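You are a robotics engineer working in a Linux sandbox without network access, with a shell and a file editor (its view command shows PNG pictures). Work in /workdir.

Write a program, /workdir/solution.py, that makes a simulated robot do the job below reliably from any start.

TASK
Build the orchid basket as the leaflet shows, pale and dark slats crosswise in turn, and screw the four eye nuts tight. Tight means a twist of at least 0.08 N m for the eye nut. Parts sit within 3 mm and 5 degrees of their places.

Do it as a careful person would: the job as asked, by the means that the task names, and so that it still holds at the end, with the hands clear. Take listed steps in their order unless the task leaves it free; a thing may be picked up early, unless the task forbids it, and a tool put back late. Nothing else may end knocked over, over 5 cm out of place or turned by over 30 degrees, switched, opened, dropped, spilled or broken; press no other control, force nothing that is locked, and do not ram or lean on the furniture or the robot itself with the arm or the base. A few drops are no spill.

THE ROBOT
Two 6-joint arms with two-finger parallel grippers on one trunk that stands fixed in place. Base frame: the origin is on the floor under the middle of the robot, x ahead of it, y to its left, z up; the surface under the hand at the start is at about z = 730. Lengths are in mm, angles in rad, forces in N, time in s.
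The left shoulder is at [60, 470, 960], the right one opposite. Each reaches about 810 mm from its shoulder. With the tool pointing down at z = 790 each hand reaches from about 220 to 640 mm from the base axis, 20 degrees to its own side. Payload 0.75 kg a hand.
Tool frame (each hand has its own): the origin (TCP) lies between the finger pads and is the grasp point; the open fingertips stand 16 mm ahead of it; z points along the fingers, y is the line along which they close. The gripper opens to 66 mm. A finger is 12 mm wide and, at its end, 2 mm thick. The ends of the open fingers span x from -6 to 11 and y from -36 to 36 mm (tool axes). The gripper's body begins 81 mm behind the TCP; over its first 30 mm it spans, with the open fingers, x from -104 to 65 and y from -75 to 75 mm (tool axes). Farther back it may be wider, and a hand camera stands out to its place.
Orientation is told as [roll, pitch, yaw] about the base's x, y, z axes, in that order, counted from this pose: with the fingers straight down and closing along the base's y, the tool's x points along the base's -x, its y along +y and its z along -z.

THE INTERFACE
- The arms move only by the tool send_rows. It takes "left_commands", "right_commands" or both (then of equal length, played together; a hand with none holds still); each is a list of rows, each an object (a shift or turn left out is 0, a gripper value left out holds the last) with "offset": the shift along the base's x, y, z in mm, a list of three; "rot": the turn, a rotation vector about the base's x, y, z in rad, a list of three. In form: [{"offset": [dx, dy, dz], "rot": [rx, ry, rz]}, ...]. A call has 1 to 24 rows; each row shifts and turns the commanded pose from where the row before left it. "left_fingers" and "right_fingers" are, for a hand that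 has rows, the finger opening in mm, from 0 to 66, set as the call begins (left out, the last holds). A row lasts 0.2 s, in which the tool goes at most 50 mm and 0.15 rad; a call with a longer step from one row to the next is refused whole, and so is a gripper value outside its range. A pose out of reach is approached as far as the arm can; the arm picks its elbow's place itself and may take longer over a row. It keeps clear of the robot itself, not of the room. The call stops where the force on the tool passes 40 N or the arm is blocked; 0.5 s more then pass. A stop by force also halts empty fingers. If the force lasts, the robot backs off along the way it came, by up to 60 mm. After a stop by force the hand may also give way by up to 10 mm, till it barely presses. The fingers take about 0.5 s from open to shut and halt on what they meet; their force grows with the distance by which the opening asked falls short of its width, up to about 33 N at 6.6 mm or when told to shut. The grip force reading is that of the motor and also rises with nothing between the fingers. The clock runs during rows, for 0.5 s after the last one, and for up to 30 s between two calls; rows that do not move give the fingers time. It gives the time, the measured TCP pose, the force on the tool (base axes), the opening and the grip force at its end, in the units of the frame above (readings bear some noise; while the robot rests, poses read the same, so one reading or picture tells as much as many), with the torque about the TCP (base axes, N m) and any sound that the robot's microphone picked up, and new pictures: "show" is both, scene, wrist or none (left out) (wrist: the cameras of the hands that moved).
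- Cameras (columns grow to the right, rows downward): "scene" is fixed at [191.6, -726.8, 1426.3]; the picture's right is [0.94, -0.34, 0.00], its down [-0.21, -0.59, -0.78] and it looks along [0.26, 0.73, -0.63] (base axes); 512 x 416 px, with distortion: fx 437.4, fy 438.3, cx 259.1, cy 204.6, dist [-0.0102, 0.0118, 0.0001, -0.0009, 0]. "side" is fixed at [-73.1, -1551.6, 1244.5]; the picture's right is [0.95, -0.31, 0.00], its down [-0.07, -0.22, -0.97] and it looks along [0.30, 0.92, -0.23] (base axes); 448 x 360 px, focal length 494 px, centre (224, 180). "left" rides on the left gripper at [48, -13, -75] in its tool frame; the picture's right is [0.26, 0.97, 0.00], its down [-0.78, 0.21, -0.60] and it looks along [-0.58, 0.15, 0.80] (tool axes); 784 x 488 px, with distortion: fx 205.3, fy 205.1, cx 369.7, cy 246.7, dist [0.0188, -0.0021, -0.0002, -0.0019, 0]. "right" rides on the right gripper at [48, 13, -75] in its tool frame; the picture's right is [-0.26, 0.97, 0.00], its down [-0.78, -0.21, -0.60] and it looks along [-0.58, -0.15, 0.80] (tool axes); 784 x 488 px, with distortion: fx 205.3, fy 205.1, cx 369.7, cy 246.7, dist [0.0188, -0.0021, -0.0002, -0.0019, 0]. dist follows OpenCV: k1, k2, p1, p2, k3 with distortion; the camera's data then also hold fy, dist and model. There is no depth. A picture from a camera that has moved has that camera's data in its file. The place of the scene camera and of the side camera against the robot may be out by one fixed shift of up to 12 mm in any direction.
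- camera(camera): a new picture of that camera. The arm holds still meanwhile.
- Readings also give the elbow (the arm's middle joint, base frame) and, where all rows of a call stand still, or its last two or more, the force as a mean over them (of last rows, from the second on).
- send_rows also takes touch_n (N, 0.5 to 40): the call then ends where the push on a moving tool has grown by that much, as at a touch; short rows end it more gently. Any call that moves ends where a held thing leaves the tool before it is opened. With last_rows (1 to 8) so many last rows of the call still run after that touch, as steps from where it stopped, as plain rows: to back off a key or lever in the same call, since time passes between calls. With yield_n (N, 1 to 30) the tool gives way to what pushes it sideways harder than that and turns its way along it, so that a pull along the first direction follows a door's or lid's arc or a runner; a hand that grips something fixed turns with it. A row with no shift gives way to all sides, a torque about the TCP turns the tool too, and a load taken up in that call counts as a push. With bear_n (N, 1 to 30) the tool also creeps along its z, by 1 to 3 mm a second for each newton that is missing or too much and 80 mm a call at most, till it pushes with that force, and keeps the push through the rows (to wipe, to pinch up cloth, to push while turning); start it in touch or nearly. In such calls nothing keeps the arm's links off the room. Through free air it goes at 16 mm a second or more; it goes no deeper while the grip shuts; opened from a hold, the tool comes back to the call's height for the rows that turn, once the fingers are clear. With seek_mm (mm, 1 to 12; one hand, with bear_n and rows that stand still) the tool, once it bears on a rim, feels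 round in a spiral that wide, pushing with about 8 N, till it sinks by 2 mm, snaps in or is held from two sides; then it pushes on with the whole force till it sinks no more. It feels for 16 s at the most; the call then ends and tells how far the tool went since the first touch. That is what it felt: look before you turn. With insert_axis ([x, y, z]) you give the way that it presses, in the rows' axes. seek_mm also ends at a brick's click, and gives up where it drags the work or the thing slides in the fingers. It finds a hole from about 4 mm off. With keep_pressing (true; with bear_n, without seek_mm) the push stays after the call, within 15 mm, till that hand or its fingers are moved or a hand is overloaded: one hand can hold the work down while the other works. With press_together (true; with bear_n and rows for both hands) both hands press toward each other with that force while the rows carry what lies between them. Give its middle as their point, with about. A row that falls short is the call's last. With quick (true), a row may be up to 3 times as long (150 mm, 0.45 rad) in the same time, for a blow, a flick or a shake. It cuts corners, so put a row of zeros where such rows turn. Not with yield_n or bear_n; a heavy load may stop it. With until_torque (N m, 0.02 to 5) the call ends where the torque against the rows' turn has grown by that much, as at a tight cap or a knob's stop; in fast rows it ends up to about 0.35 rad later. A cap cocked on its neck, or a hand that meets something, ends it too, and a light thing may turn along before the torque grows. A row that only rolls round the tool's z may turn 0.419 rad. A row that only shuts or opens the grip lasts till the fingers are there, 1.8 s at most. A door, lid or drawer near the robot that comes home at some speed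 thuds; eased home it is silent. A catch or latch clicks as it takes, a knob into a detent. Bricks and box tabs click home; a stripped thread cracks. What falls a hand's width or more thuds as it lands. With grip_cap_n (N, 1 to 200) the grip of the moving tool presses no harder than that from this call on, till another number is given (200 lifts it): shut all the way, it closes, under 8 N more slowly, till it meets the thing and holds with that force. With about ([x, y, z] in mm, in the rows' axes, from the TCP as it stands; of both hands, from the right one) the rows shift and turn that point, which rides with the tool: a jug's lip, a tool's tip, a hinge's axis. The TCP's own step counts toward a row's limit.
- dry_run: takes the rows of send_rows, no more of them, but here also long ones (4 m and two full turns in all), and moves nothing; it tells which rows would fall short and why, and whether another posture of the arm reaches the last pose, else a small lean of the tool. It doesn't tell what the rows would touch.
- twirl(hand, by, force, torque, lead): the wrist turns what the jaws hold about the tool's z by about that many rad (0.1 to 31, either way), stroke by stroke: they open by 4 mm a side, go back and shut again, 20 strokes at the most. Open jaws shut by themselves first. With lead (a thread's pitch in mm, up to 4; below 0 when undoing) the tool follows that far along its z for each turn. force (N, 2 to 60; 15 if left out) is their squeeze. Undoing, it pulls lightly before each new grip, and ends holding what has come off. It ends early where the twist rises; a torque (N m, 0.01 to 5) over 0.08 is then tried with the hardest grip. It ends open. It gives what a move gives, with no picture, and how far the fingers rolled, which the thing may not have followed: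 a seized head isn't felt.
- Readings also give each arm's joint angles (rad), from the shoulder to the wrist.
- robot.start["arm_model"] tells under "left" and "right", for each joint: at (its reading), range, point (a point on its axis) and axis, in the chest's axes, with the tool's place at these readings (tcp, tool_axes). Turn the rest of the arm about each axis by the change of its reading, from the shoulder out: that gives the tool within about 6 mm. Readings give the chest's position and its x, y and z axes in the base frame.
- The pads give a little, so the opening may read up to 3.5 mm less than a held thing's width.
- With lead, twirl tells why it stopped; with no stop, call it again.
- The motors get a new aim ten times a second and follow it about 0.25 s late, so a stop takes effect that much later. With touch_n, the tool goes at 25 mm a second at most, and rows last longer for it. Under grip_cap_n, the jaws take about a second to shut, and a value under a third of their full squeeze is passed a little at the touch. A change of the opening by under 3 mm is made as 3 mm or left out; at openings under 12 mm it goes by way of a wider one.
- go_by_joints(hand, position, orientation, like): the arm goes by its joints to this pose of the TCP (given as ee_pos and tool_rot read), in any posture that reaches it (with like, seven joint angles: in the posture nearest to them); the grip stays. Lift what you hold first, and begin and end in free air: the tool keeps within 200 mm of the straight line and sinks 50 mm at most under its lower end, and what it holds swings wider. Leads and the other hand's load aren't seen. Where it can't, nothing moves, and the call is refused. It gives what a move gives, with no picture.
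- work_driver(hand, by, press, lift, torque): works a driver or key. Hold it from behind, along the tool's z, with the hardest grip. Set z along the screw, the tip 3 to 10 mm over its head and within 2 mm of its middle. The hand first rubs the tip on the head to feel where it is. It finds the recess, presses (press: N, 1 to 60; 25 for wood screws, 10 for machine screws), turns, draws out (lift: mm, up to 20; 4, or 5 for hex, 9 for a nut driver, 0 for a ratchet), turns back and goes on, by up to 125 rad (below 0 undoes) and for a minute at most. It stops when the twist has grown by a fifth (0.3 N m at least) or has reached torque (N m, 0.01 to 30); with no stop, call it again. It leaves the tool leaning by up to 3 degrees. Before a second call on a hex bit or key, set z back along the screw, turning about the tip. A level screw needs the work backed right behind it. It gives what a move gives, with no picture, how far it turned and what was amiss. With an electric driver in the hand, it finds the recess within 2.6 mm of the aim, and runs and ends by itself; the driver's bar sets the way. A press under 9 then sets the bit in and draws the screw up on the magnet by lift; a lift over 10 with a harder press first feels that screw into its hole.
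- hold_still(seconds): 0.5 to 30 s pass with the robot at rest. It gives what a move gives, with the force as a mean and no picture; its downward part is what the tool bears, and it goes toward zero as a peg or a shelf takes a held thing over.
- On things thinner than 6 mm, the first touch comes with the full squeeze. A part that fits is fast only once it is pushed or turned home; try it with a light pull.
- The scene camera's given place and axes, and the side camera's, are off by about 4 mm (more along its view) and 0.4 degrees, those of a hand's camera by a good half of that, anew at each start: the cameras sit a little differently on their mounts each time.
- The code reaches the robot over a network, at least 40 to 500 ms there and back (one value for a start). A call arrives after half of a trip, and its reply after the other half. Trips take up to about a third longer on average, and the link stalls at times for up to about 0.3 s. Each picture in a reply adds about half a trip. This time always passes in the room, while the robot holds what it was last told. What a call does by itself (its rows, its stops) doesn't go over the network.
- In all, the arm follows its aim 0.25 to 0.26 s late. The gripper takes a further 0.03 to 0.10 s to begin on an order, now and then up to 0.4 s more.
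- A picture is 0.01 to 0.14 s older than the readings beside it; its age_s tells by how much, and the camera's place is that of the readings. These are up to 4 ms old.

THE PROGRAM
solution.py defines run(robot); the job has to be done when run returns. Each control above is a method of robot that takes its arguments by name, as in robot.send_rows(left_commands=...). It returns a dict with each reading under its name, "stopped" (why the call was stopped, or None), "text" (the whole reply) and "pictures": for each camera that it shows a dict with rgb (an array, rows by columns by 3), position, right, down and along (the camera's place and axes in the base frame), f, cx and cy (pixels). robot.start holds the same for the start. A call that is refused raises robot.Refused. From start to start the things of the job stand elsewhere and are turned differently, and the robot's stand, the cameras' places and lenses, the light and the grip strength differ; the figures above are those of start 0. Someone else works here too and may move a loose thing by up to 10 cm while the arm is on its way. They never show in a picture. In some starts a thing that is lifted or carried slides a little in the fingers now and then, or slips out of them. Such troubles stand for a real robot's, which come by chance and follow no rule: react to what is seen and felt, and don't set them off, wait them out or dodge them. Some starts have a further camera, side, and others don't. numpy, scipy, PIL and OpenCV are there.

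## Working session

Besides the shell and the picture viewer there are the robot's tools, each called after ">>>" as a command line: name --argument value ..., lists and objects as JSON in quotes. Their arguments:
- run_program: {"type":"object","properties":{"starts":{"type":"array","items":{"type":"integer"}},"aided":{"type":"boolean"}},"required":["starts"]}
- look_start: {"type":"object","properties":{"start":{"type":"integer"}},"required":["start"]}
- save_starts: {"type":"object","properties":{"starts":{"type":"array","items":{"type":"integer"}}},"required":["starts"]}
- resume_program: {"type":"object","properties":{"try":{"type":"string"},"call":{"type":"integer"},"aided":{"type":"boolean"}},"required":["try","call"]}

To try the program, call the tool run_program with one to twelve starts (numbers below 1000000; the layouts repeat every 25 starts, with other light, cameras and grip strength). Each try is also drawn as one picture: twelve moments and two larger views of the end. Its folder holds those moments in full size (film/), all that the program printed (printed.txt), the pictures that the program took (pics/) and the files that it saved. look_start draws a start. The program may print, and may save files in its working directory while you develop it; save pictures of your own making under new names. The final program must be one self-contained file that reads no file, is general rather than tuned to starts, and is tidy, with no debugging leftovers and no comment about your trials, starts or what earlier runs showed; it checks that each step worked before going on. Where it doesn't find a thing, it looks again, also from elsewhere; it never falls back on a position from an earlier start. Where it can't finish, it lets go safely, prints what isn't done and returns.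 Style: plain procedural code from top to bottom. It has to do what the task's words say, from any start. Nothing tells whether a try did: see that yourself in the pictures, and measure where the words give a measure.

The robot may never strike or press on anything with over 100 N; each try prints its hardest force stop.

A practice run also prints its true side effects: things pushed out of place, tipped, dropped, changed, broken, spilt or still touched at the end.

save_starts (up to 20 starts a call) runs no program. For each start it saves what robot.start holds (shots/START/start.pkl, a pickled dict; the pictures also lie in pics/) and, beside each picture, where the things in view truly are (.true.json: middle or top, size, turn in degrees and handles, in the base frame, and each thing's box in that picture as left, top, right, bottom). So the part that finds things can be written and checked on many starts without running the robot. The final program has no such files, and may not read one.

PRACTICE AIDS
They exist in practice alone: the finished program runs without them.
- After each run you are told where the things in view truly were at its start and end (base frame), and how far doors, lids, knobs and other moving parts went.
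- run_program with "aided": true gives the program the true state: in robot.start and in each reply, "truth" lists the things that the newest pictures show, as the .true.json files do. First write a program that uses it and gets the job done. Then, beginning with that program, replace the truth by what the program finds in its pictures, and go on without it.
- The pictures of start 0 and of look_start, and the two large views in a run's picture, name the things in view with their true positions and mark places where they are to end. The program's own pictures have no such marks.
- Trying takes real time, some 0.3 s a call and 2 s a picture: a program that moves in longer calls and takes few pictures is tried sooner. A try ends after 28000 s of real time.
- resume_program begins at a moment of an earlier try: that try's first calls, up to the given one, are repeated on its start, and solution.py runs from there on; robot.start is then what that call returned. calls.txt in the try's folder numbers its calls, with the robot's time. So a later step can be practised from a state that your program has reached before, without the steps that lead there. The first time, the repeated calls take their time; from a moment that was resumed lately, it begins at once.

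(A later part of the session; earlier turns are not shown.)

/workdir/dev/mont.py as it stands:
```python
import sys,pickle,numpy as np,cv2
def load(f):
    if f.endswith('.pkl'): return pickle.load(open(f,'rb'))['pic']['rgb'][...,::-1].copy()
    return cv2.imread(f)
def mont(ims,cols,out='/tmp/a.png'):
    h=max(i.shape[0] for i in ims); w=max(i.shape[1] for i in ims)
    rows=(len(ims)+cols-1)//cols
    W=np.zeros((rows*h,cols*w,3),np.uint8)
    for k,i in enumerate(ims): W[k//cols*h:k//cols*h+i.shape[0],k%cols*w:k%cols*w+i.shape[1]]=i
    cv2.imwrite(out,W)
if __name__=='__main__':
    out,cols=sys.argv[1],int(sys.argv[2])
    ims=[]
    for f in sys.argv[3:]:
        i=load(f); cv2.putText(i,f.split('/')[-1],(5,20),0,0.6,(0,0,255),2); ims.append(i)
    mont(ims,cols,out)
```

```bash
cd /workdir; cat src/p4_plan.py
```

```text
# ---------------------------------------------------------------- keeping clear

BODY = np.array([[-29., -79, -129, 29, 79, -77], [-108, -26, -154, -16, 26, -81], [16, -32, -104, 71, 32, -64],
                 [-45, -45, -250, 45, 45, -125]])
FINGER = np.array([[-3., 0, 10, 9, 4.6, 16], [-4, 0, 4, 11, 6.2, 10], [-8, 0, -20, 20, 12.7, 4], [-12, 0, -81, 22, 29, -20]])
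EXTENT = {'pale': np.r_[-SLAT, SLAT], 'dark': np.r_[-SLAT, SLAT], 'base': np.array([-90., -80, 0, 90, 80, 14]),
          'nut': np.array([-13.4, -8.1, 0, 13.4, 8.1, 34.4])}
ROBOT_EDGE = np.array([[165, y, z, 12] for y in range(-600, 601, 20) for z in (770, 805, 842)]
                      + [[120, side * y, z, 45] for side in (-1, 1) for y in (420, 470, 520) for z in (890, 940)], float)
SLAT_BEADS = np.array([[x, 0, 1, 8] for x in np.linspace(-84, 84, 29)])
MARKS = {'pale': SLAT_BEADS[::2, :3], 'dark': SLAT_BEADS[::2, :3], 'nut': [[0, 0, 3], [-8, 0, 21], [8, 0, 21], [0, 0, 29]]}
ROD_BEADS = np.array([[x, y, z, 2.5] for x, y, _ in RODS for z in np.arange(ROD_TOP - 2.5, 14, -8)])


def placed(T, beads):
    return np.c_[apply(T, beads[:, :3]), beads[:, 3]]


def beads_of(thing):
    return placed(thing.pose, nut_beads()[::3] if thing.kind == 'nut' else SLAT_BEADS)


def basket_beads(pose, built):
    nuts = [placed(shift(*RODS[n][:2], ROD_TOP), np.array([[0., 0, z, 14] for z in (5, 21)])) for n in W.nuts]
    return placed(pose, np.concatenate([ROD_BEADS] + nuts + [placed(b.pose, SLAT_BEADS) for b in BASE[:2] + built]))


def obstacles(*but):
    """Everything that a hand must miss, as balls (x, y, z, radius)."""
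    parts = [beads_of(t) for t in W.things if not any(t is other for other in but)]
    if not any(other.kind == 'base' for other in but):
        parts.append(basket_beads(W.base, W.built))
    return np.concatenate(parts + [ROBOT_EDGE])


def corners(T, boxes):
    picks = np.array([[i, j, k] for i in (0, 3) for j in (1, 4) for k in (2, 5)])
    return apply(T, boxes[:, picks].reshape(-1, 3))


def gap_to(T, boxes, beads):
    points = apply(inv(T), beads[:, :3])[:, None]
    outside = np.maximum(np.maximum(boxes[:, :3] - points, points - boxes[:, 3:]), 0)
    return (np.sqrt((outside ** 2).sum(2).min(1)) - beads[:, 3]).min(initial=99)


def is_clear(hand, T, width, beads, spare=0.):
    """Tells whether the hand can stand at T: in reach, off the mat, off these balls and within the workplace."""
    if not reachable(hand, T, spare):
        return False
    x, y, z = apply(inv(W.mat), corners(T, BODY)).T
    if z.min() < 2 or (x - 0.35 * z).max() > MAT[0] + 40 or np.maximum(y, -y - z).max() > MAT[1] + 125:
        return False
    finger = FINGER + np.array([0, 1, 0, 0, 1, 0]) * width / 2
    boxes = np.concatenate([BODY, finger, finger[:, [0, 4, 2, 3, 1, 5]] * [1, -1, 1, 1, -1, 1]])
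    return gap_to(T, boxes, beads[norm(beads[:, :3] - T[:3, 3] + 80 * T[:3, 2]) < 210]) > 1.5 + spare / 2


def can_work(hand, T, width, beads, spare=0.):
    """Tells whether the hand can come straight down to T."""
    return all(is_clear(hand, shift(z=z) @ T, width, beads, spare) for z in (0, 18, 45))


def raised(hand, T, z, upright=False):
    """The pose lifted to this height and drawn toward the shoulder as far as need be."""
    T = shift(z=max(0, z - T[2, 3])) @ T
    if upright:
        T[:3, :3] = Rotation.align_vectors([[0, 0, -1]], [T[:3, 2]])[0].as_matrix() @ T[:3, :3]
    inward = (SHOULDER[hand] - T[:3, 3]) * [1, 1, 0]
    steps = [shift(*inward / norm(inward) * step) @ T for step in range(0, 200, 10)]
    return next((step for step in steps if reachable(hand, step)), T)


def way_to(hand, start, end, width, beads, load=None):
    """Poses that lead from start to end over all obstacles, as low as can be; load is a kind and its pose in the tool."""
    def passable(T):
        if not is_clear(hand, T, width, beads, -2):
            return False
        return not load or (corners(T @ load[1], EXTENT[load[0]][None])[:, 2].min() > MAT_Z + 8
                            and gap_to(T @ load[1], EXTENT[load[0]][None], beads) > 6)

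    for z in (max(start[2, 3], end[2, 3]), 850, 900, 930, 960):
        for upright in (False, True):
            poses = [raised(hand, T, z, flag) for T, flag in ((start, False), (start, upright), (end, upright), (end, False))]
            poses = [T for T, before in zip(poses + [end], [start] + poses) if not np.allclose(T, before)]
            path = [T for a, b in zip([start] + poses, poses) for T in between(hand, a, b, 14)]
            if all(passable(T) for T in path if min(norm(T[:3, 3] - start[:3, 3]), norm(T[:3, 3] - end[:3, 3])) > 6):
                return poses or [end]
    return None


# ---------------------------------------------------------------- choosing grasps and places

SLAT_GRIP = shift(-27, 0, 11) @ DOWN
NUT_GRIP = shift(z=28) @ DOWN
TURN_UP = ((-0.68, 0.93), (0.78, -0.8))


def pinch(thing, point, yaw, lean, roll, size, width, lowest):
    """A grasp with the pads on this point of the thing and the lowest fingertip at this height.

    Its tool is where the hand comes to, its hold where the hand is once the pads have squared the thing."""
    T = rot(z=yaw) @ rot(x=roll) @ rot(y=-lean) @ DOWN
    pad, point = np.array([3 + 3 * np.sin(lean), 0, 16]), apply(thing.pose, point)
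    tips = apply(T, [[x, y, 16] - pad for x in (-3, 9) for y in (-width / 2, width / 2)])
    pad[2] -= (point[2] + tips[:, 2].min() - lowest) / -T[2, 2]
    T[:3, 3] = point - T[:3, :3] @ pad
    square = shift(*point) @ rot(z=yaw) @ rot(x=-roll) @ rot(z=-yaw) @ shift(*-point) @ T
    return SimpleNamespace(tool=inv(thing.pose) @ T, hold=inv(thing.pose) @ square, size=size, width=width, lean=lean)


def grip_at(G, size, width):
    return SimpleNamespace(tool=G, hold=G, size=size, width=width, lean=0.)


def working_grasps(thing):
    """The grasps with which a thing can be fitted, or a lying nut be stood up."""
    if thing.kind != 'nut':
        return [grip_at(rot(z=flip) @ shift(x=along) @ SLAT_GRIP, 16, width)
                for width in (30, 24) for along in (0, -8, 6) for flip in (0, np.pi)]
    if standing(thing.pose):
        return [grip_at(rot(z=flip) @ NUT_GRIP, 5.8, 24) for flip in (0, np.pi)]
    yaw = np.arctan2(thing.pose[1, 2], thing.pose[0, 2])
    return [pinch(thing, [0, 0, RING_CENTRE], yaw + np.pi * (lean > 0), lean, 0, 26.8, 40, MAT_Z - 0.5) for lean, _ in TURN_UP]


def carrying_grasps(thing):
    """All grasps by which a thing can be moved, the plainest first."""
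    T, leans, flips = thing.pose, (0, -0.3, 0.3, -0.55, 0.55, -0.68, 0.78), (0, np.pi)
    if thing.kind == 'base':
        ways = [(abs(lean) + abs(turn), (rod + [0, 0, ROD_TOP - 16], yaw_of(T) + np.arctan2(rod[0], -rod[1]) + turn + flip, lean, 0, 5, 24,
                                        MAT_Z + ROD_TOP - 30)) for rod in RODS for turn in (0, -0.8, 0.8, 1.57) for lean in leans[:3] for flip in flips]
    elif thing.kind != 'nut':
        ways = [(abs(lean) + 2 * abs(roll) + abs(x) / 150 - width / 60, ([x, 0, 0], yaw_of(T) + flip, lean, roll, 16, width, MAT_Z + 2 - 6 * abs(roll)))
                for x in (0, -27, 27, -55, 55) for lean in leans for roll in (0, -0.15, 0.15, -0.3, 0.3, -0.48, 0.48) for flip in flips for width in (30, 23)]
    elif standing(T):
        ways = [(abs(lean) + turn, ([0, 0, RING_CENTRE], yaw_of(T) + turn + flip, lean, 0, size, size + 16, MAT_Z + 12))
                for turn, size in ((0, 5.8), (np.pi / 2, 26.8)) for lean in leans for flip in flips]
    else:
        yaw = np.arctan2(T[1, 2], T[0, 2])
        ways = [(abs(lean) + abs(turn) / 3 - room / 40, ([0, 0, along], yaw + turn + flip, lean, 0, size, size + room, MAT_Z - 0.5))
                for turn, along, size in [(np.pi / 2, 16.5, 34.4)] + [(turn, 21, 26.8) for turn in (0, -0.3, 0.3, -0.6, 0.6)]
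                for lean in leans for flip in flips for room in (14, 8)]
    return [pinch(thing, *way) for _, way in sorted(ways, key=lambda way: way[0])]


def usable(hand, pose, grasps, beads, spare=0.):
    return (grasp for grasp in grasps if can_work(hand, pose @ grasp.tool, grasp.width, beads, spare))


def room_from(site, kind, spots):
    """By how much a thing, given by spots along it, keeps off the room that the basket needs at this site."""
    spots = apply(inv(site), spots)[..., :2]
    return np.minimum(np.abs(spots).max(-1).min(-1) - SLAT[0] - (24 if kind == 'nut' else 14), np.abs(spots.mean(-2)).max(-1) - 145)


def free_places(thing, beads, yaws):
    """Poses on the mat, with room around them and off the building site, the nearest first."""
    x, y, yaw = (a.ravel() for a in np.meshgrid(np.arange(10 - MAT[0], MAT[0], 12), np.arange(10 - MAT[1], MAT[1], 12), yaws))
    own = np.r_[apply(inv(W.mat), thing.pose[:3, 3])[:2], yaws[0]] + np.outer(np.arange(-80, 81, 4), [np.cos(yaws[0]), np.sin(yaws[0]), 0])
    x, y, yaw = np.c_[np.array([x, y, yaw]), own.T]
    tilt = lying(0, 0, thing.pose[2, 3] - MAT_Z, -yaws[0]) @ inv(W.mat) @ thing.pose
    tilt[:2, 3] = 0
    tilt[2, 3] = thing.pose[2, 3] - MAT_Z
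    marks = apply(tilt, MARKS[thing.kind])
    c, s = np.cos(yaw)[:, None], np.sin(yaw)[:, None]
    spots = np.stack([x[:, None] + c * marks[:, 0] - s * marks[:, 1], y[:, None] + s * marks[:, 0] + c * marks[:, 1]], -1)
    borne = spots if thing.kind == 'nut' else spots[:, 5:-5]
    good = (np.abs(borne) < MAT - (22 if thing.kind == 'nut' else 5)).all((1, 2))
    spots = apply(W.mat, np.dstack([spots, np.zeros(spots.shape[:2])]))
    good &= (room_from(W.site, thing.kind, spots) > 8) & (room_from(W.base, thing.kind, spots) > 8)
    room = np.zeros(len(good))
    room[good] = cKDTree(beads[:, :2]).query(spots[good][..., :2])[0].min(1)
    order = np.argsort(norm(spots.mean(1) - thing.pose[:3, 3]) + 20 * np.abs(wrap(yaw - yaws[0])) - 15 * np.minimum(room, 34))
    return [W.mat @ lying(x[n], y[n], 0, yaw[n]) @ tilt for n in order if room[n] > 23]


def heading(thing):
    way = thing.pose[:, 2] if thing.kind == 'nut' and not standing(thing.pose) else thing.pose[:, 0]
    return np.arctan2(way[1], way[0]) - yaw_of(W.mat)


def plan_move(thing, goals=('work', 'hand', 'any')):
    """A hand, a grasp and a new place: at best one from which the left hand can use the thing."""
    beads = obstacles(thing)
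    rest = [t for t in W.things if thing.kind == 'nut' and t.kind != 'nut']
    later = np.concatenate([obstacles(thing, *rest, SimpleNamespace(kind='base')), basket_beads(W.site, SEATS)])
    grasps = carrying_grasps(thing)
    holds = [(hand, grasp) for hand in HANDS for grasp in islice(usable(hand, thing.pose, grasps, beads), 10)]
    places = free_places(thing, beads, np.r_[heading(thing), np.arange(8) * np.pi / 4]) if holds else []
    for goal in goals:
        takers, next_grasps = {'work': (HANDS[:1], working_grasps(thing)[:2]), 'hand': (HANDS, grasps[:2]), 'any': (HANDS, grasps[:40])}[goal]
        for place in places:
            fitting = [(hand, grasp) for hand, grasp in holds if reachable(hand, place @ grasp.hold, 2)]
            if fitting and any(next(usable(hand, place, next_grasps, later, 5), None) for hand in takers):
                for hand, grasp in fitting:
                    if can_work(hand, place @ grasp.hold, grasp.width, beads, 2):
                        print('plan', goal, thing.kind, thing.pose[:2, 3], place[:2, 3])  #D
                        return hand, grasp, place
    return None


def plan_standing(nut, held, lean):
    """Where the left hand, at this lean, can set a nut that it holds so on its collar."""
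    beads, upright = obstacles(nut), SimpleNamespace(kind='nut', pose=shift(*nut.pose[:2, 3], MAT_Z))
    balls = placed(hand_pose(0, 0, 0, 0, lean) @ held, nut_beads())
    foot, drop = (hand_pose(0, 0, 0, 0, lean) @ held)[:2, 3], (balls[:, 2] - balls[:, 3]).min()
    for place in free_places(upright, beads, np.arange(12) * np.pi / 6):
        T = place @ hand_pose(*-foot, -drop, 0, lean)
        stood = place @ rot(z=np.pi / 2)
        if (reachable('left', T, 12) and can_work('left', T, 44, beads, 3)
                and next(usable('left', stood, working_grasps(upright), beads, 6), None)):
            return T, stood
    return None


def in_the_way(site):
    """The loose things that must go before the basket can stand at this site."""
    return [t for t in W.things if room_from(site, t.kind, apply(t.pose, MARKS[t.kind])) < 0]


def is_workable(site, spare=0.):
    rods = apply(site, RODS)
    distances = norm(rods[:, :2] - SHOULDER['left'][:2])
    return (distances.max() < 560 - 3 * spare and distances.min() > 215 + 3 * spare and rods[:, 0].min() > 205 + spare
            and (np.abs(apply(inv(W.mat), rods)[:, :2]) < MAT + 3 - spare).all())


def plan_any(things):
    """One of these things, and a plan to move it."""
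    for goals in (['work'], ['hand', 'any']):
        for thing in things:
            plan = plan_move(thing, goals)
            if plan:
                return thing, plan
    return None


def plan_base_move():
    """The base as a thing, and a plan to carry it by one of its rods to the site."""
    base = SimpleNamespace(kind='base', pose=W.base)
    beads = obstacles(base)
    places = sorted((W.site @ rot(z=n * np.pi / 2) for n in range(4)), key=lambda T: norm(turn_of(inv(W.base) @ T)))
    return next(((base, ('left', grasp, place)) for grasp in usable('left', base.pose, carrying_grasps(base), beads, 2)
                 for place in places if can_work('left', place @ grasp.tool, grasp.width, beads, 4)), None)


def can_clear_site():
    """Tries the clearing of the site out in thought."""
    real, W.things = W.things, [SimpleNamespace(kind=t.kind, pose=t.pose) for t in W.things]
    for _ in in_the_way(W.site):
        move = plan_any(in_the_way(W.site))
        if not move:
            break
        move[0].pose = move[1][2]
    cleared = not in_the_way(W.site) and plan_base_move()
    W.things = real
    return cleared


def choose_site():
    """Sets W.site to a place within the left hand's reach for which few things must be moved."""
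    def cost(site):
        return (len(in_the_way(site)) + abs(norm(site[:2, 3] - SHOULDER['left'][:2]) - 380) / 150
                + site[0, 3] / 30 + max(0, 270 - site[1, 3]) / 50)

    sites = [W.mat @ shift(x, y) for x in np.arange(82 - MAT[0], MAT[0], 10) for y in np.arange(0, MAT[1], 11)]
    sites = sorted((site for site in sites if is_workable(site, 6)), key=cost)
    while sites:
        W.site = sites[0]
        print('site', W.site[:2, 3], len(in_the_way(W.site)))  #D
        if can_clear_site():
            return
        sites = [site for site in sites if norm(site[:2, 3] - W.site[:2, 3]) > 30]
    raise Trouble('the mat has no room for the basket')
```

```bash
cd /workdir; cat src/p5_act.py src/p6_job.py
```

```text
# ---------------------------------------------------------------- picking and placing

HOVER = shift(z=50)
PARKED = (270, 440, 980, 0.0, 0.0)
IN_HAND = {'pale': np.array([3, 0.7, 3, 0.004, 0.05, 0.006]), 'dark': np.array([3, 0.7, 3, 0.004, 0.05, 0.006]),
           'base': np.array([5, 5, 5, 0.05, 0.05, 0.05]), 'nut': np.array([2, 0.7, 2, 0.03, 0.15, 0.1])}
NEAR_MAT = np.array([20, 20, 0.5, 0.004, 0.004, 0.2])


def mirrored(hand, x, y, z, yaw, lean):
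    side = 1 if hand == 'left' else -1
    return hand_pose(x, side * y, z, side * yaw, lean)


def route(hand, end):
    """A clear way from where the hand is."""
    held, width = W.held, W.reply[hand + '_grip_width'] + 3
    beads = obstacles(held.thing) if held else obstacles()
    way = way_to(hand, tool(hand), end, width, beads, held and (held.thing.kind, held.grip))
    if not way:
        print('no way', tool(hand), end)  #D
        raise Trouble('there is no clear way')
    return way


def park(hand):
    here, end = tool(hand), mirrored(hand, *PARKED)
    if norm(here[:3, 3] - end[:3, 3]) > 25:
        go(hand, *(way_to(hand, here, end, 40, obstacles()) or [raised(hand, here, 940), end]))


def scenery(but):
    """The blocks that may hide this thing."""
    return loose_slats(but) + (basket() if but.kind != 'base' else [])


def shape_of(thing):
    return BASE + W.built if thing.kind == 'base' else [block(thing.kind, shift())]


def sight(view, thing):
    """Corrects the pose of a thing that rests on the mat."""
    if thing.kind == 'nut':
        T, met = find_nut([view], *apply(thing.pose, [0, 0, 18])[:2], scenery(thing))
    else:
        T, met, _ = fit_blocks([view], thing.pose, shape_of(thing), scenery(thing), NEAR_MAT)
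    print('sight', thing.kind, T[:3, 3], rel(T, thing.pose), round(met, 2))  #D
    if met < 0.55:
        raise Trouble('a part is not where it was')
    thing.pose = T


def sight_basket(view):
    base = SimpleNamespace(kind='base', pose=W.base)
    sight(view, base)
    W.base = base.pose


def check_surroundings(view, T):
    """Makes sure that nothing unknown lies on the mat near T."""
    points = T[:3, 3] * [1, 1, 0] + np.moveaxis(np.mgrid[-120:121:2, -120:121:2, :1][..., 0], 0, -1) + [0, 0, MAT_Z + 7]
    pixels, eye = project(view, points), view.pose[:3, 3]
    strange = ((sample(sum(share_of(view, kind) for kind in ('pale', 'dark', 'nut')), pixels) > 0.7)
               & (sample(view.free, pixels) > 0.99) & (slant(view, points) < 1.4)
               & (np.abs(apply(inv(W.mat), points))[..., :2] < MAT - 18).all(-1))
    nuts = [t.pose for t in W.things if t.kind == 'nut'] + [W.base @ shift(*RODS[n][:2], ROD_TOP - 7) for n in W.nuts]
    known = (basket() + loose_slats() + [block('nut', pose @ shift(z=17), np.array([14, 14, 18.])) for pose in nuts]
             + [block('rod', W.base @ shift(*rod[:2], ROD_TOP / 2), np.array([1, 1, ROD_TOP / 2])) for rod in RODS])
    strange[strange] = cast_rays(eye, points[strange] - eye, [block(b.kind, b.pose, b.half + 5) for b in known])[0] == 'none'
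    area = 4 * cv2.erode(strange.astype(np.uint8), np.ones((2, 2), np.uint8)).sum()
    print('strange', area)  #D
    if area > 120:
        raise Trouble('something has been moved')


def is_holding():
    return W.held.grasp.size - 4.5 < W.reply[W.held.hand + '_grip_width'] < W.held.grasp.size + 2.5


def check_held(view):
    """Finds how the thing now sits in the fingers."""
    held, thing = W.held, W.held.thing
    if not is_holding():
        raise Trouble('a part has slipped out')
    here = tool(held.hand)
    T, spread, others = here @ held.first, IN_HAND[thing.kind], scenery(thing)
    if thing.kind == 'nut':
        T, met = fit_nut([nut_patch(view, T, [])], T, spread, axes=here)
    elif thing.kind == 'base':
        T, met, _ = fit_blocks([view], T, shape_of(thing), others, spread, (12, 8, 5, 3, 2, 2))
    else:
        fits = []
        for guess in [here @ held.grip] + [T @ shift(x, 0, z) for z in (0, -4) for x in (0, -4, 4, -8, 8, -12, 12)]:
            fits.append(fit_blocks([view], guess, shape_of(thing), others, spread))
            if min(fits[-1][1:]) > 0.7:
                break
        T, met, _ = max(fits, key=lambda fit: fit[1] + fit[2])
        print('  fits', np.array([f[1:] for f in fits]).ravel())  #D
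    print('held', thing.kind, rel(inv(here) @ T, held.first), round(met, 2), F(held.hand))  #D
    if met < 0.45:
        raise Trouble('a part sits askew in the fingers')
    thing.pose, held.grip = T, inv(here) @ T


def pick(hand, thing, grasp):
    print('== pick', hand, thing.kind, thing.pose[:3, 3], 'lean', grasp.lean, grasp.tool[:3, 3])  #D
    park(HANDS[hand == 'left'])
    view = look(hand, *route(hand, HOVER @ thing.pose @ grasp.tool), fingers=grasp.width)
    before = thing.pose
    sight(view, thing)
    if thing.kind == 'nut':
        thing.pose = min((thing.pose, thing.pose @ rot(z=np.pi)), key=lambda T: norm(turn_of(inv(before) @ T)))
    elif thing.kind == 'base':
        W.base = thing.pose
    T = thing.pose @ grasp.tool
    check_surroundings(view, T)
    if norm(turn_of(inv(before) @ thing.pose)) > 0.5 or not can_work(hand, T, grasp.width, obstacles(thing), -2):
        raise Trouble('a part lies otherwise than it did')
    settle(hand, shift(z=18) @ T, 0.5 if grasp.size < 10 else 1)
    step_to(hand, T)
    miss = apply(inv(tool(hand)), T[:3, 3])
    set_fingers(hand, 0)
    grip = shift(miss[0], 0, miss[2]) @ inv(grasp.hold)
    W.held = SimpleNamespace(hand=hand, thing=thing, grasp=grasp, grip=grip, first=grip, origin=thing.pose)
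    print('closed', miss, rel(tool(hand), T), F(hand))  #D
    if not is_holding():
        raise Trouble('the fingers have missed a part')
    go(hand, HOVER @ T, speed=25)


def release(width):
    """Opens the fingers and lifts them clear; gives the view from there."""
    hand, thing, W.held = W.held.hand, W.held.thing, None
    T = tool(hand)
    set_fingers(hand, width)
    return look(hand, HOVER @ T, speed=25)


def put(place):
    """Sets the held thing down at this pose."""
    held, hand, thing = W.held, W.held.hand, W.held.thing
    print('== put', place[:3, 3], round(yaw_of(place), 2))  #D
    view = look(hand, *route(hand, HOVER @ place @ held.grasp.hold), speed=20 if thing.kind == 'base' else 35)
    if thing.kind == 'base':
        W.base = thing.pose
    check_held(view)
    check_surroundings(view, place)
    set_down(place @ held.grasp.hold)
    thing.pose = place
    if thing.kind == 'base':
        W.base = place
    sight(release(held.grasp.width), thing)
    if thing.kind == 'base':
        W.base = thing.pose


def set_down(T):
    """Lowers the held thing, with the hand over T, till it is on the mat."""
    held = W.held
    pose = T @ held.grip
    if held.thing.kind == 'nut':
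        beads = placed(pose, nut_beads())
        lowest = (beads[:, 2] - beads[:, 3]).min()
    else:
        heights = corners(pose, EXTENT[held.thing.kind][None])[:, 2]
        lowest = np.sort(heights)[:4].mean()
    T = shift(z=MAT_Z - lowest) @ T
    settle(held.hand, shift(z=16) @ T, 1.5)
    step_to(held.hand, T)
    print('down', rel(tool(held.hand), T), F(held.hand))  #D


def move_thing(thing, plan):
    hand, grasp, place = plan
    pick(hand, thing, grasp)
    put(place)


# ---------------------------------------------------------------- fitting slats

def seat_for(grasp):
    """The next slat's seat in the base's frame, turned so that the left hand can best bring it there."""
    seat, beads = SEATS[len(W.built)].pose, obstacles()
    height = max(0, ROD_TOP + 31 - seat[2, 3])
    fitting = [T for T in (seat, seat @ rot(z=np.pi))
               if all(is_clear('left', shift(z=z) @ W.base @ T @ grasp.tool, grasp.width, beads, 3) for z in (height - 20, height + 20))
               and reachable('left', W.base @ T @ grasp.tool, 3)]
    return min(fitting, key=lambda T: abs(joints_for('left', W.base @ T @ grasp.tool)[5]), default=None)


def fit_slat(slat, grasp):
    """Threads the slat onto its pins or rods and lowers it into its seat."""
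    seat = seat_for(grasp)
    pick('left', slat, grasp)
    print('== slat', len(W.built))  #D
    held, holes = W.held, np.array([[-HOLE, 0, -SLAT[2]], [HOLE, 0, -SLAT[2]]])
    tips = (PIN_TOP if len(W.built) < 2 else ROD_TOP) + SLAT[2] - seat[2, 3]
    inward = shift(*-22 * seat[:2, 3] / norm(seat[:2, 3]))

    def over(height):
        return W.base @ shift(z=height) @ seat @ inv(held.grip)

    for attempt in range(5):
        above = W.base @ inward @ shift(z=tips + 24) @ seat @ grasp.tool
        view = look('left', *([over(tips + 24), above] if attempt else route('left', above)), speed=35)
        check_held(view)
        sight_basket(view)
        check_surroundings(view, W.base)
        settle('left', over(tips + 4), 0.4, apply(held.grip, holes))
        step_to('left', over(tips - 3))
        step_to('left', over(max(tips - 9, 0)))
        view = look('left')
        check_held(view)
        sight_basket(view)
        gaps = apply(inv(W.base @ seat) @ slat.pose, holes) - holes
        print('gaps', gaps[:, :2].ravel(), gaps[:, 2] - tips)  #D
        if gaps[:, 2].max() < max(tips - 4.5, 2.5) and np.abs(gaps[:, :2]).max() < 3:
            break
    else:
        go('left', over(tips + 24))
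        raise Trouble('a slat does not go on')
    beads = obstacles(slat)
    low = next((z for z in np.arange(1, tips - 9, 2) if is_clear('left', over(z), grasp.width, beads, 4)), None)
    if low is not None:
        go('left', over(low), speed=12)
        print('lowered', low, rel(tool('left'), over(low)), F('left'))  #D
    view = release(grasp.width)
    W.things = [t for t in W.things if t is not slat]
    W.built.append(SEATS[len(W.built)])
    check_seated(view)


def check_seated(view):
    seat = W.base @ W.built[-1].pose
    T, met, _ = fit_blocks([view], seat, [block(W.built[-1].kind, shift())], basket()[:-1] + loose_slats(),
                           np.array([2, 2, 4, 0.01, 0.04, 0.02]))
    gap = apply(inv(seat) @ T, [[-HOLE, 0, 0], [HOLE, 0, 0]]) - [[-HOLE, 0, 0], [HOLE, 0, 0]]
    print('seated', gap.ravel(), round(met, 2))  #D


# ---------------------------------------------------------------- fitting nuts

def stand_up(nut, grasp):
    """Takes a lying nut with the hand leaning one way and sets it on its collar with the hand leaning the other."""
    plan = plan_standing(nut, inv(grasp.tool), dict(TURN_UP)[grasp.lean])
    if not plan:
        raise Trouble('there is no room to stand a nut up')
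    T, stood = plan
    pick('left', nut, grasp)
    print('== stand', T[:3, 3], stood[:3, 3])  #D
    view = look('left', *route('left', HOVER @ T), speed=35)
    check_held(view)
    check_surroundings(view, stood)
    set_down(T)
    nut.pose = stood
    sight(release(44), nut)
    print('stands', standing(nut.pose))  #D


def screw_on(nut, grasp):
    """Sets a standing nut on a bare rod and turns it, half a turn at a time, till it is tight."""
    n = max(set(range(4)) - set(W.nuts), key=lambda n: norm(apply(W.base, RODS[n]) - SHOULDER['left']))
    pick('left', nut, grasp)
    print('== screw', n)  #D
    held = W.held

    def rod_top():
        return apply(W.base, RODS[n] + [0, 0, ROD_TOP])

    def over(height, roll):
        T = hand_pose(*rod_top() + [0, 0, height + NUT_GRIP[2, 3]])
        T = T @ rot(z=roll - joints_for('left', T)[5])
        return shift(*rod_top() + [0, 0, height] - apply(T, held.grip[:3, 3])) @ T

    def report(tag):  #D
        print(tag, apply(tool('left'), held.grip[:3, 3]) - rod_top(), read_joints('left')[5], F('left'), W.reply['stopped'])  #D

    view = look('left', *route('left', over(25, -2.6) @ shift(x=-12)), speed=35)
    check_held(view)
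    sight_basket(view)
    settle('left', over(4, -2.6), 0.4, [held.grip[:3, 3]])
    step_to('left', over(-2.5, -2.6))
    report('on')  #D
    for stroke in range(26):
        angle = 5.2 if stroke == 0 else np.pi
        done = not send('left', [W.command['left'] @ rot(z=angle * k / 16) for k in range(1, 17)], until_torque=0.15)
        report('turned')  #D
        set_fingers('left', 38)
        if done:
            break
        send('left', [W.command['left'] @ rot(z=-np.pi * k / 8) for k in range(1, 9)])
        if stroke % 3 == 0:
            view = look('left')
            T = tool('left') @ held.grip
            T, met = fit_nut([nut_patch(view, T, [])], T, np.array([.5, .5, 4, .05, .05, .3]))
            print('nut at', T[:3, 3] - rod_top(), T[:3, 2], met)  #D
        set_fingers('left', 0)
    view = release(38)
    W.things = [t for t in W.things if t is not nut]
    W.nuts.append(n)


# ---------------------------------------------------------------- the job

SURVEY = ((330, 420, 960, 0.0, 0.0), (490, 400, 930, 0.2, 0.25), (420, 330, 900, 1.3, -0.3), (400, 260, 970, -1.7, 0.1),
          (480, 170, 960, -0.3, 0.3), (400, 60, 960, -0.9, 0.15), (300, 110, 990, 0.1, -0.1))


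def begin(robot):
    W.robot, W.reply = robot, robot.start
    W.calls = W.shots = 0  #D
    W.errors = {hand: np.zeros(15) for hand in HANDS}
    W.cast = {hand: (0, 0) for hand in HANDS}
    W.command = {hand: read_pose(hand) for hand in HANDS}
    W.lag = {hand: np.zeros(6) for hand in HANDS}
    W.trim = {hand: np.zeros(6) for hand in HANDS}
    W.built, W.nuts, W.things, W.held, W.site = [], [], [], None, None
    for hand in HANDS:
        hop(hand, inverse(hand, shift(z=10) @ read_pose(hand)))


def survey():
    views = []
    go('left', mirrored('left', *PARKED), fingers=66)
    for hand in HANDS[::-1]:
        views += [look(hand, mirrored(hand, *place), fingers=66) for place in SURVEY[::-1]]
        go(hand, mirrored(hand, *PARKED))
    return views


def bring_or_use(things, use):
    """Uses one of these things if the left hand can take it as it lies, else moves one to where it can."""
    things = sorted(things, key=lambda t: (t.kind == 'nut' and not standing(t.pose), t.pose[1, 3]))
    for thing in things:
        grasps = list(usable('left', thing.pose, working_grasps(thing), obstacles(thing), 2))
        if grasps:
            return use(thing, min(grasps[:2], key=lambda grasp: abs(joints_for('left', thing.pose @ grasp.tool)[5])))
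    move = plan_any(things[::-1])
    if not move:
        raise Trouble('no part of the kind needed can be taken')
    move_thing(*move)


def clear_site():
    things = in_the_way(W.site)
    move = plan_any(things) if things else plan_base_move()
    if not move:
        raise Trouble('the site cannot be cleared')
    move_thing(*move)


def use_nut(nut, grasp):
    if standing(nut.pose):
        screw_on(nut, grasp)
    else:
        stand_up(nut, grasp)


def next_step():
    if not W.built and not is_workable(W.base):
        return clear_site()
    W.site = W.base
    if len(W.built) < len(SEATS):
        bring_or_use([t for t in W.things if t.kind == SEATS[len(W.built)].kind], fit_slat)
    else:
        bring_or_use([t for t in W.things if t.kind == 'nut'], use_nut)


def let_go():
    """Sets down what a hand still holds, where it came from."""
    held = W.held
    if held and is_holding():
        go(held.hand, *route(held.hand, HOVER @ held.origin @ held.grasp.tool))
        set_down(held.origin @ held.grasp.tool)
        release(held.grasp.width)
    W.held = None


def run(robot):
    begin(robot)
    views = survey()
    calibrate(views)
    for attempt in range(4):
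        try:
            if attempt:
                let_go()
                for hand in HANDS:
                    park(hand)
                views = survey()
            find_mat(views)
            find_basket(views)
            find_things(views)
            if not W.built and not is_workable(W.base):
                choose_site()
            while len(W.nuts) < 4:
                next_step()
            break
        except Trouble as trouble:
            print('TROUBLE', trouble, W.calls)  #D
    for hand in HANDS:
        park(hand)
    print('Done', len(W.built), W.nuts, attempt)
```

```bash
cd /workdir; ls dev src runs | head -120; cat dev/build.py dev/env.py dev/show.py dev/state.py
```

```text
dev:
build.py
calfit.py
dry.py
e1.py
e2.py
e3.py
e4.py
e5.py
e6.py
env.py
ex.py
ins.py
lib0.py
mont.py
plot.py
s9.py
show.py
state.py
top.py
vis0.py

runs:
003_start0
004_start0
005_start2
005_start27
006_start4
007_start4
008_start0
008_start20
008_start3
008_start9
009_start0
010_start9
011_start9
012_start9
013_start9
014_start1
014_start10
014_start11
014_start12
014_start13
014_start14
014_start2
014_start4
014_start5
014_start6
014_start7
014_start8
015_start15
015_start16
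015_start17
015_start18
015_start19
015_start21
015_start22
015_start23
015_start24
016_start0
016_start6
016_start8

src:
p0_debug.py
p1_core.py
p1b_move.py
p2_cal.py
p3_see.py
p4_plan.py
p5_act.py
p6_job.py
import glob,sys,re
extra=[a for a in sys.argv[1:] if a!='final']
fs=sorted(glob.glob('/workdir/src/p[1-9]*.py'))
s=''.join(open(f).read() for f in fs)
if 'final' in sys.argv:
    s=''.join(l for l in s.splitlines(True) if not l.rstrip().endswith('#D'))
else:
    s+='\n\n'+open('/workdir/src/p0_debug.py').read()+'\nnp.set_printoptions(precision=2, suppress=True, linewidth=200)\n'
for f in extra: s+='\n\n'+open(f).read()
compile(s,'solution.py','exec')
open('/workdir/solution.py','w').write(s)
print(len(s.splitlines()),'lines')
import glob,pickle,json,time,sys,os
for _f in sorted(glob.glob('/workdir/src/p*.py')): exec(compile(open(_f).read(),_f,'exec'))
np.set_printoptions(precision=2,suppress=True,linewidth=200)
sys.path.insert(0,'/workdir/dev')
from mont import mont
def reset():
    W.errors={h:np.zeros(15) for h in HANDS}; W.cast={h:(0,0) for h in HANDS}
reset()
def oldview(f):
    d=pickle.load(open(f,"rb")); W.reply=d['st']; return make_view(d['h'],d['pic'],read_joints(d['h']))
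def bgr(v): return np.clip(v.image[...,::-1],0,255).astype(np.uint8).copy()
def newview(f,cal=False):
    d=pickle.load(open(f,"rb")); W.reply=d['st']; d['pic']['rgb']=cv2.imdecode(d['pic']['rgb'],1)
    if cal: W.errors=d['errors']
    for k,v in d.get('state',{}).items(): setattr(W,k,v)
    v=make_view(d['h'],d['pic'],read_joints(d['h'])); v.st=d['st']; return v
def surveyviews(run,n=14):
    reset(); 
    if os.path.exists(run+'/err.pkl'): W.errors=pickle.load(open(run+'/err.pkl','rb'))
    else: W.errors=pickle.load(open(sorted(glob.glob(run+'/v*.pkl'))[n],'rb'))['errors']
    return [newview(f) for f in sorted(glob.glob(run+'/v*.pkl'))[:n]]
def draw(v,blocks=(),others=(),nuts=(),k=2):
    im=cv2.resize(bgr(v),None,fx=k,fy=k,interpolation=cv2.INTER_CUBIC)
    f=lambda p:(int((p[0]+.5)*k),int((p[1]+.5)*k))
    if blocks:
        e=visible_edges(v,list(blocks),list(others))
        if len(e.points):
            q,o,th,off=seek_edges(v,e,np.eye(4),2)
            for p,t,d in zip(project(v,e.points),th,off): cv2.circle(im,f(p),1,(0,255,0) if t and abs(d)<.5 else (0,255,255) if t and abs(d)<1 else (0,0,255),-1)
    for T in nuts:
        b=nut_beads()
        for p in project(v,apply(T,b[:,:3])): cv2.circle(im,f(p),1,(255,0,0),-1)
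    return im
# python3 dev/show.py RUN n n n ... : montage of kept views with the model drawn in
exec(open('/workdir/dev/env.py').read())
args=sys.argv[2:]; crop=None; plain='plain' in args; cols=2
for a in args:
    if ',' in a: crop=list(map(int,a.split(',')))
    if a.startswith('c'): cols=int(a[1:])
ims=[]
for n in [a for a in args if a.isdigit()]:
    v=newview('/workdir/runs/%s/v%03d.pkl'%(sys.argv[1],int(n)),True); k=2 if crop else 1
    im=draw(v,() if plain else basket()+loose_slats(),(),() if plain else [t.pose for t in W.things if t.kind=='nut'],k) if hasattr(W,'base') else bgr(v)
    if crop: im=im[2*crop[1]:2*crop[3],2*crop[0]:2*crop[2]].copy()
    cv2.putText(im,n,(5,20),0,0.6,(0,0,255),2); ims.append(im)
cv2.imwrite('/tmp/a.png',np.vstack([np.hstack((ims+[ims[0]*0]*5)[i:i+cols]) for i in range(0,len(ims),cols)]))
# writes a literal state for experiments:  python3 dev/state.py RUN > file
exec(open('/workdir/dev/env.py').read())
import io,contextlib
vs=surveyviews(sys.argv[1]); W.built=[]
with contextlib.redirect_stdout(io.StringIO()): find_basket(vs); find_things(vs); find_mat(vs)
print('def preload():\n    import pickle\n    vars(W).update(pickle.loads(%r))'%pickle.dumps({k:getattr(W,k) for k in('errors','cast','base','things','mat')}))
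```

```bash
cd /workdir; d=runs/016_start8; ls $d | head -20; grep -n "== stand" $d/log.txt; sed -n '/v186 call/,$p' $d/log.txt | cut -c1-260 | head -120
```

```text
calls.txt
film
film.png
log.txt
pics
printed.txt
solution.py
v001.pkl
v002.pkl
v003.pkl
v004.pkl
v005.pkl
v006.pkl
v007.pkl
v008.pkl
v009.pkl
v010.pkl
v011.pkl
v012.pkl
v013.pkl
1019:== stand [552.23 189.49 765.25] [552.23 182.39 739.  ]
1105:== stand [552.48 189.69 765.27] [552.48 182.59 739.  ]
[v186 call 753 t=1617 cpu=106]
held nut [-0.75  0.87  0.66 17.34 10.49 32.67] 0.88 (array([ 0.5, -0.7,  4.1]), array([ 0.02,  0.17, -0.26]), 27.3, 20.7)
strange 0
  settle [ 0.39  0.93 -1.12] [ 1.87  4.14 -5.    4.13  4.01  3.58]
down [ 0.95  1.3  -1.9  -5.04 -0.42 -1.55] (array([-9.7,  4.4,  9.9]), array([-0.1 ,  0.23, -0.27]), 27.3, 21.1)
  go left [551.18 190.39 818.12] [-0.28  0.8   1.37 -0.94  0.97 -1.28] [-1.21  0.59 -0.61]
[v187 call 758 t=1625 cpu=106]
sight nut [549.98 183.94 739.  ] [    2.5     -1.35     0.      -0.48    -9.73 -3049.38] 0.88
stands True
== pick left nut [549.98 183.94 739.  ] lean 0.0 [ 0.  0. 28.]
  go left [549.98 183.76 817.  ] [-0.54  0.91  0.93  0.03  1.28  2.5 ] [ 0.99 -1.19  2.62]
[v188 call 761 t=1639 cpu=107]
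sight nut [550.07 183.43 739.01] [  0.04  -0.52   0.02  -7.09   1.04 -25.84] 0.89
strange 0
  settle [0.5  0.45 0.72] [ 0.55 -1.88  1.16  1.62 -1.04  3.89]
  settle [ 0.71 -0.57 -0.14] [ 1.03  4.92 -9.32 -3.95  5.22 -1.53]
  settle [-1.2   0.83 -3.45] [ 0.61  1.08 10.05 -1.31 -8.79  5.75]
  settle [ 0.5   0.45 -0.37] [ 0.11  1.81 -2.29  2.92  0.92 -5.  ]
closed [-0.11  0.37  1.32] [ 0.11 -0.47 -0.92  4.96  3.34 -7.1 ] (array([-11.2,   7.7,   5.1]), array([-0.18, -0.09, -0.01]), 5.6, 21.4)
  go left [550.08 183.45 817.01] [-0.54  0.91  0.94  0.03  1.28  2.53] [ 0.93 -0.87  0.13]
== screw 0
  go left [476.61 145.54 914.1 ] [-0.67  0.64  1.1   0.03  1.38 -2.59] [ 0.5  -3.41  1.88]
[v189 call 775 t=1666 cpu=108]
held nut [ -0.13  -0.01   0.94  26.12  14.4  -33.66] 0.91 (array([ 15.6, -12.6,  -0.3]), array([0.12, 0.28, 0.02]), 5.6, 20.6)
sight base [392.36 184.23 741.29] [ 0.14  0.3   1.19  0.34 -0.04 -3.32] 0.77
  settle [ 0.09 -0.13  0.71] [ 0.14  0.49 -3.27 -0.57  3.26  1.36]
on [ 0.63 -1.02 -1.48] -2.599 (array([ 1.8, -1.4,  3.4]), array([0.14, 0.28, 0.02]), 5.6, 21.2) None
turned [-0.4  -1.31 -4.79] 2.578 (array([ 5.3, -4.6,  4.2]), array([0.12, 0.17, 0.11]), 5.6, 21.0) None
[v190 call 782 t=1679 cpu=108]
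nut at [-0.61 -0.63 -3.43] [-0.03  0.01  1.  ] 0.8778360220964023
turned [ 0.38 -0.72 -5.51] 2.585 (array([-2.4,  2. ,  0.9]), array([ 0.  , -0.22,  0.02]), 7.8, 20.6) None
turned [-0.8  -0.47 -5.9 ] 2.583 (array([-0.8,  0.9,  4.1]), array([-0.04, -0.31,  0.01]), 7.8, 21.2) None
turned [-0.46 -0.66 -6.  ] 2.581 (array([10. , -7. ,  9.3]), array([0.16, 0.31, 0.06]), 5.6, 20.9) None
[v191 call 795 t=1708 cpu=108]
nut at [  2.62  -0.07 -19.07] [-0.11 -0.01  0.99] 0.0
turned [-2.46 -0.13 -8.95] 2.588 (array([-0.9,  0. ,  0.7]), array([0.1 , 0.06, 0.02]), 0.0, 14.7) None
turned [-2.14 -0.65 -7.64] 2.583 (array([-4.7,  3.6,  0.6]), array([0.06, 0.13, 0.05]), 0.0, 16.8) None
turned [-1.7  -0.72 -6.94] 2.583 (array([-5.8,  4.4,  0.3]), array([-0.03,  0.04,  0.07]), 0.0, 16.1) None
[v192 call 808 t=1737 cpu=108]
nut at [ -1.31   0.33 -11.17] [-0.    0.01  1.  ] 0.0
turned [-2.48 -0.61 -7.51] 2.588 (array([-11.5,  10. ,  -1.2]), array([-0.27, -0.19,  0.02]), 0.0, 16.1) None
turned [-3.29 -0.45 -8.89] 2.588 (array([-3.8,  4.1,  0.5]), array([0.06, 0.06, 0.04]), 0.0, 16.8) None
turned [-3.19 -0.35 -8.79] 2.585 (array([-5.3,  4.2, -0.1]), array([0.09, 0.08, 0.01]), 0.0, 16.3) None
[v193 call 821 t=1766 cpu=108]
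nut at [ -0.68   0.47 -12.07] [-0.01  0.02  1.  ] 0.0
turned [-3.35 -0.65 -7.98] 2.588 (array([-6.5,  4.6,  0.6]), array([0.04, 0.06, 0.  ]), 0.0, 16.3) None
turned [-3.09 -0.4  -9.09] 2.59 (array([-11.7,   9.5,  -1.3]), array([-0.04, -0.09,  0.03]), 0.0, 16.6) None
turned [-2.61 -1.36 -7.29] 2.59 (array([-11. ,   8.5,  -0.7]), array([-0.26, -0.17,  0.04]), 0.0, 16.9) None
[v194 call 834 t=1794 cpu=109]
nut at [ -1.76   1.62 -16.58] [-0.01  0.01  1.  ] 0.0
turned [-2.5  -1.47 -6.89] 2.587 (array([-11.4,  10. ,  -1.7]), array([-0.2 , -0.16,  0.05]), 0.0, 16.5) None
turned [-2.65 -0.81 -7.8 ] 2.587 (array([-6.4,  4.1, -0.3]), array([-0.15, -0.05,  0.02]), 0.0, 16.2) None
turned [-2.6  -0.77 -6.87] 2.59 (array([-12.2,  10. ,  -0.8]), array([-0.24, -0.19,  0.05]), 0.0, 16.0) None
[v195 call 847 t=1823 cpu=109]
nut at [ -1.78   0.8  -15.4 ] [-0.01  0.01  1.  ] 0.0
turned [-3.07 -0.61 -8.89] 2.588 (array([-6.6,  6.1, -1.2]), array([ 0.02, -0.02, -0.01]), 0.0, 16.3) None
turned [-3.04 -0.9  -7.15] 2.592 (array([-7.6,  7.5, -0.2]), array([-0.22, -0.19,  0.04]), 0.0, 16.4) None
turned [-2.44 -1.13 -6.57] 2.585 (array([-11.9,  10.3,  -1.7]), array([-0.28, -0.2 ,  0.05]), 0.0, 16.4) None
[v196 call 860 t=1852 cpu=109]
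nut at [ -1.37   1.44 -18.1 ] [-0.01  0.01  1.  ] 0.0
turned [-3.09 -1.56 -5.73] 2.592 (array([-8. ,  6.4, -0.4]), array([-0.19, -0.14,  0.01]), 0.0, 16.7) None
turned [-2.52 -1.63 -5.72] 2.588 (array([-13.8,  10.7,  -1.1]), array([-0.27, -0.19,  0.02]), 0.0, 16.7) None
turned [-2.68 -0.87 -5.92] 2.59 (array([-12.9,  10.8,  -2. ]), array([-0.24, -0.17,  0.04]), 0.0, 16.5) None
[v197 call 873 t=1881 cpu=109]
nut at [ -2.03   0.66 -17.42] [-0.01  0.01  1.  ] 0.0
turned [-3.01 -1.22 -6.31] 2.59 (array([-9.8,  6.8, -0.3]), array([-0.27, -0.19,  0.03]), 0.0, 16.4) None
turned [-2.76 -1.55 -6.24] 2.595 (array([-11.3,   9.5,  -0.8]), array([-0.26, -0.19,  0.05]), 0.0, 17.0) None
turned [-3.25 -1.69 -6.2 ] 2.595 (array([-12.7,  10.7,  -1.8]), array([-0.27, -0.17,  0.02]), 0.0, 16.4) None
[v198 call 886 t=1910 cpu=109]
nut at [ -1.35   1.32 -20.34] [-0.01  0.01  1.  ] 0.0
turned [-2.18 -0.48 -6.  ] 2.595 (array([-12.7,  10. ,  -1.5]), array([-0.22, -0.18,  0.04]), 0.0, 16.5) None
  go left [476.82 136.11 918.01] [-0.69  0.68  1.01  0.05  1.45 -0.55] [-0.85 -0.12  2.65]
[v199 call 893 t=1924 cpu=109]
TROUBLE no part of the kind needed can be taken 893
  go left [270. 440. 980.] [-0.15 -0.48  2.3   0.03  1.3  -0.15] [2.47 0.19 1.56]
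Done 16 [0] 3
```

```bash
cd /workdir; export OMP_NUM_THREADS=1; python3 dev/show.py 016_start8 189 190 191 192 plain
```

```text
(no output)
```

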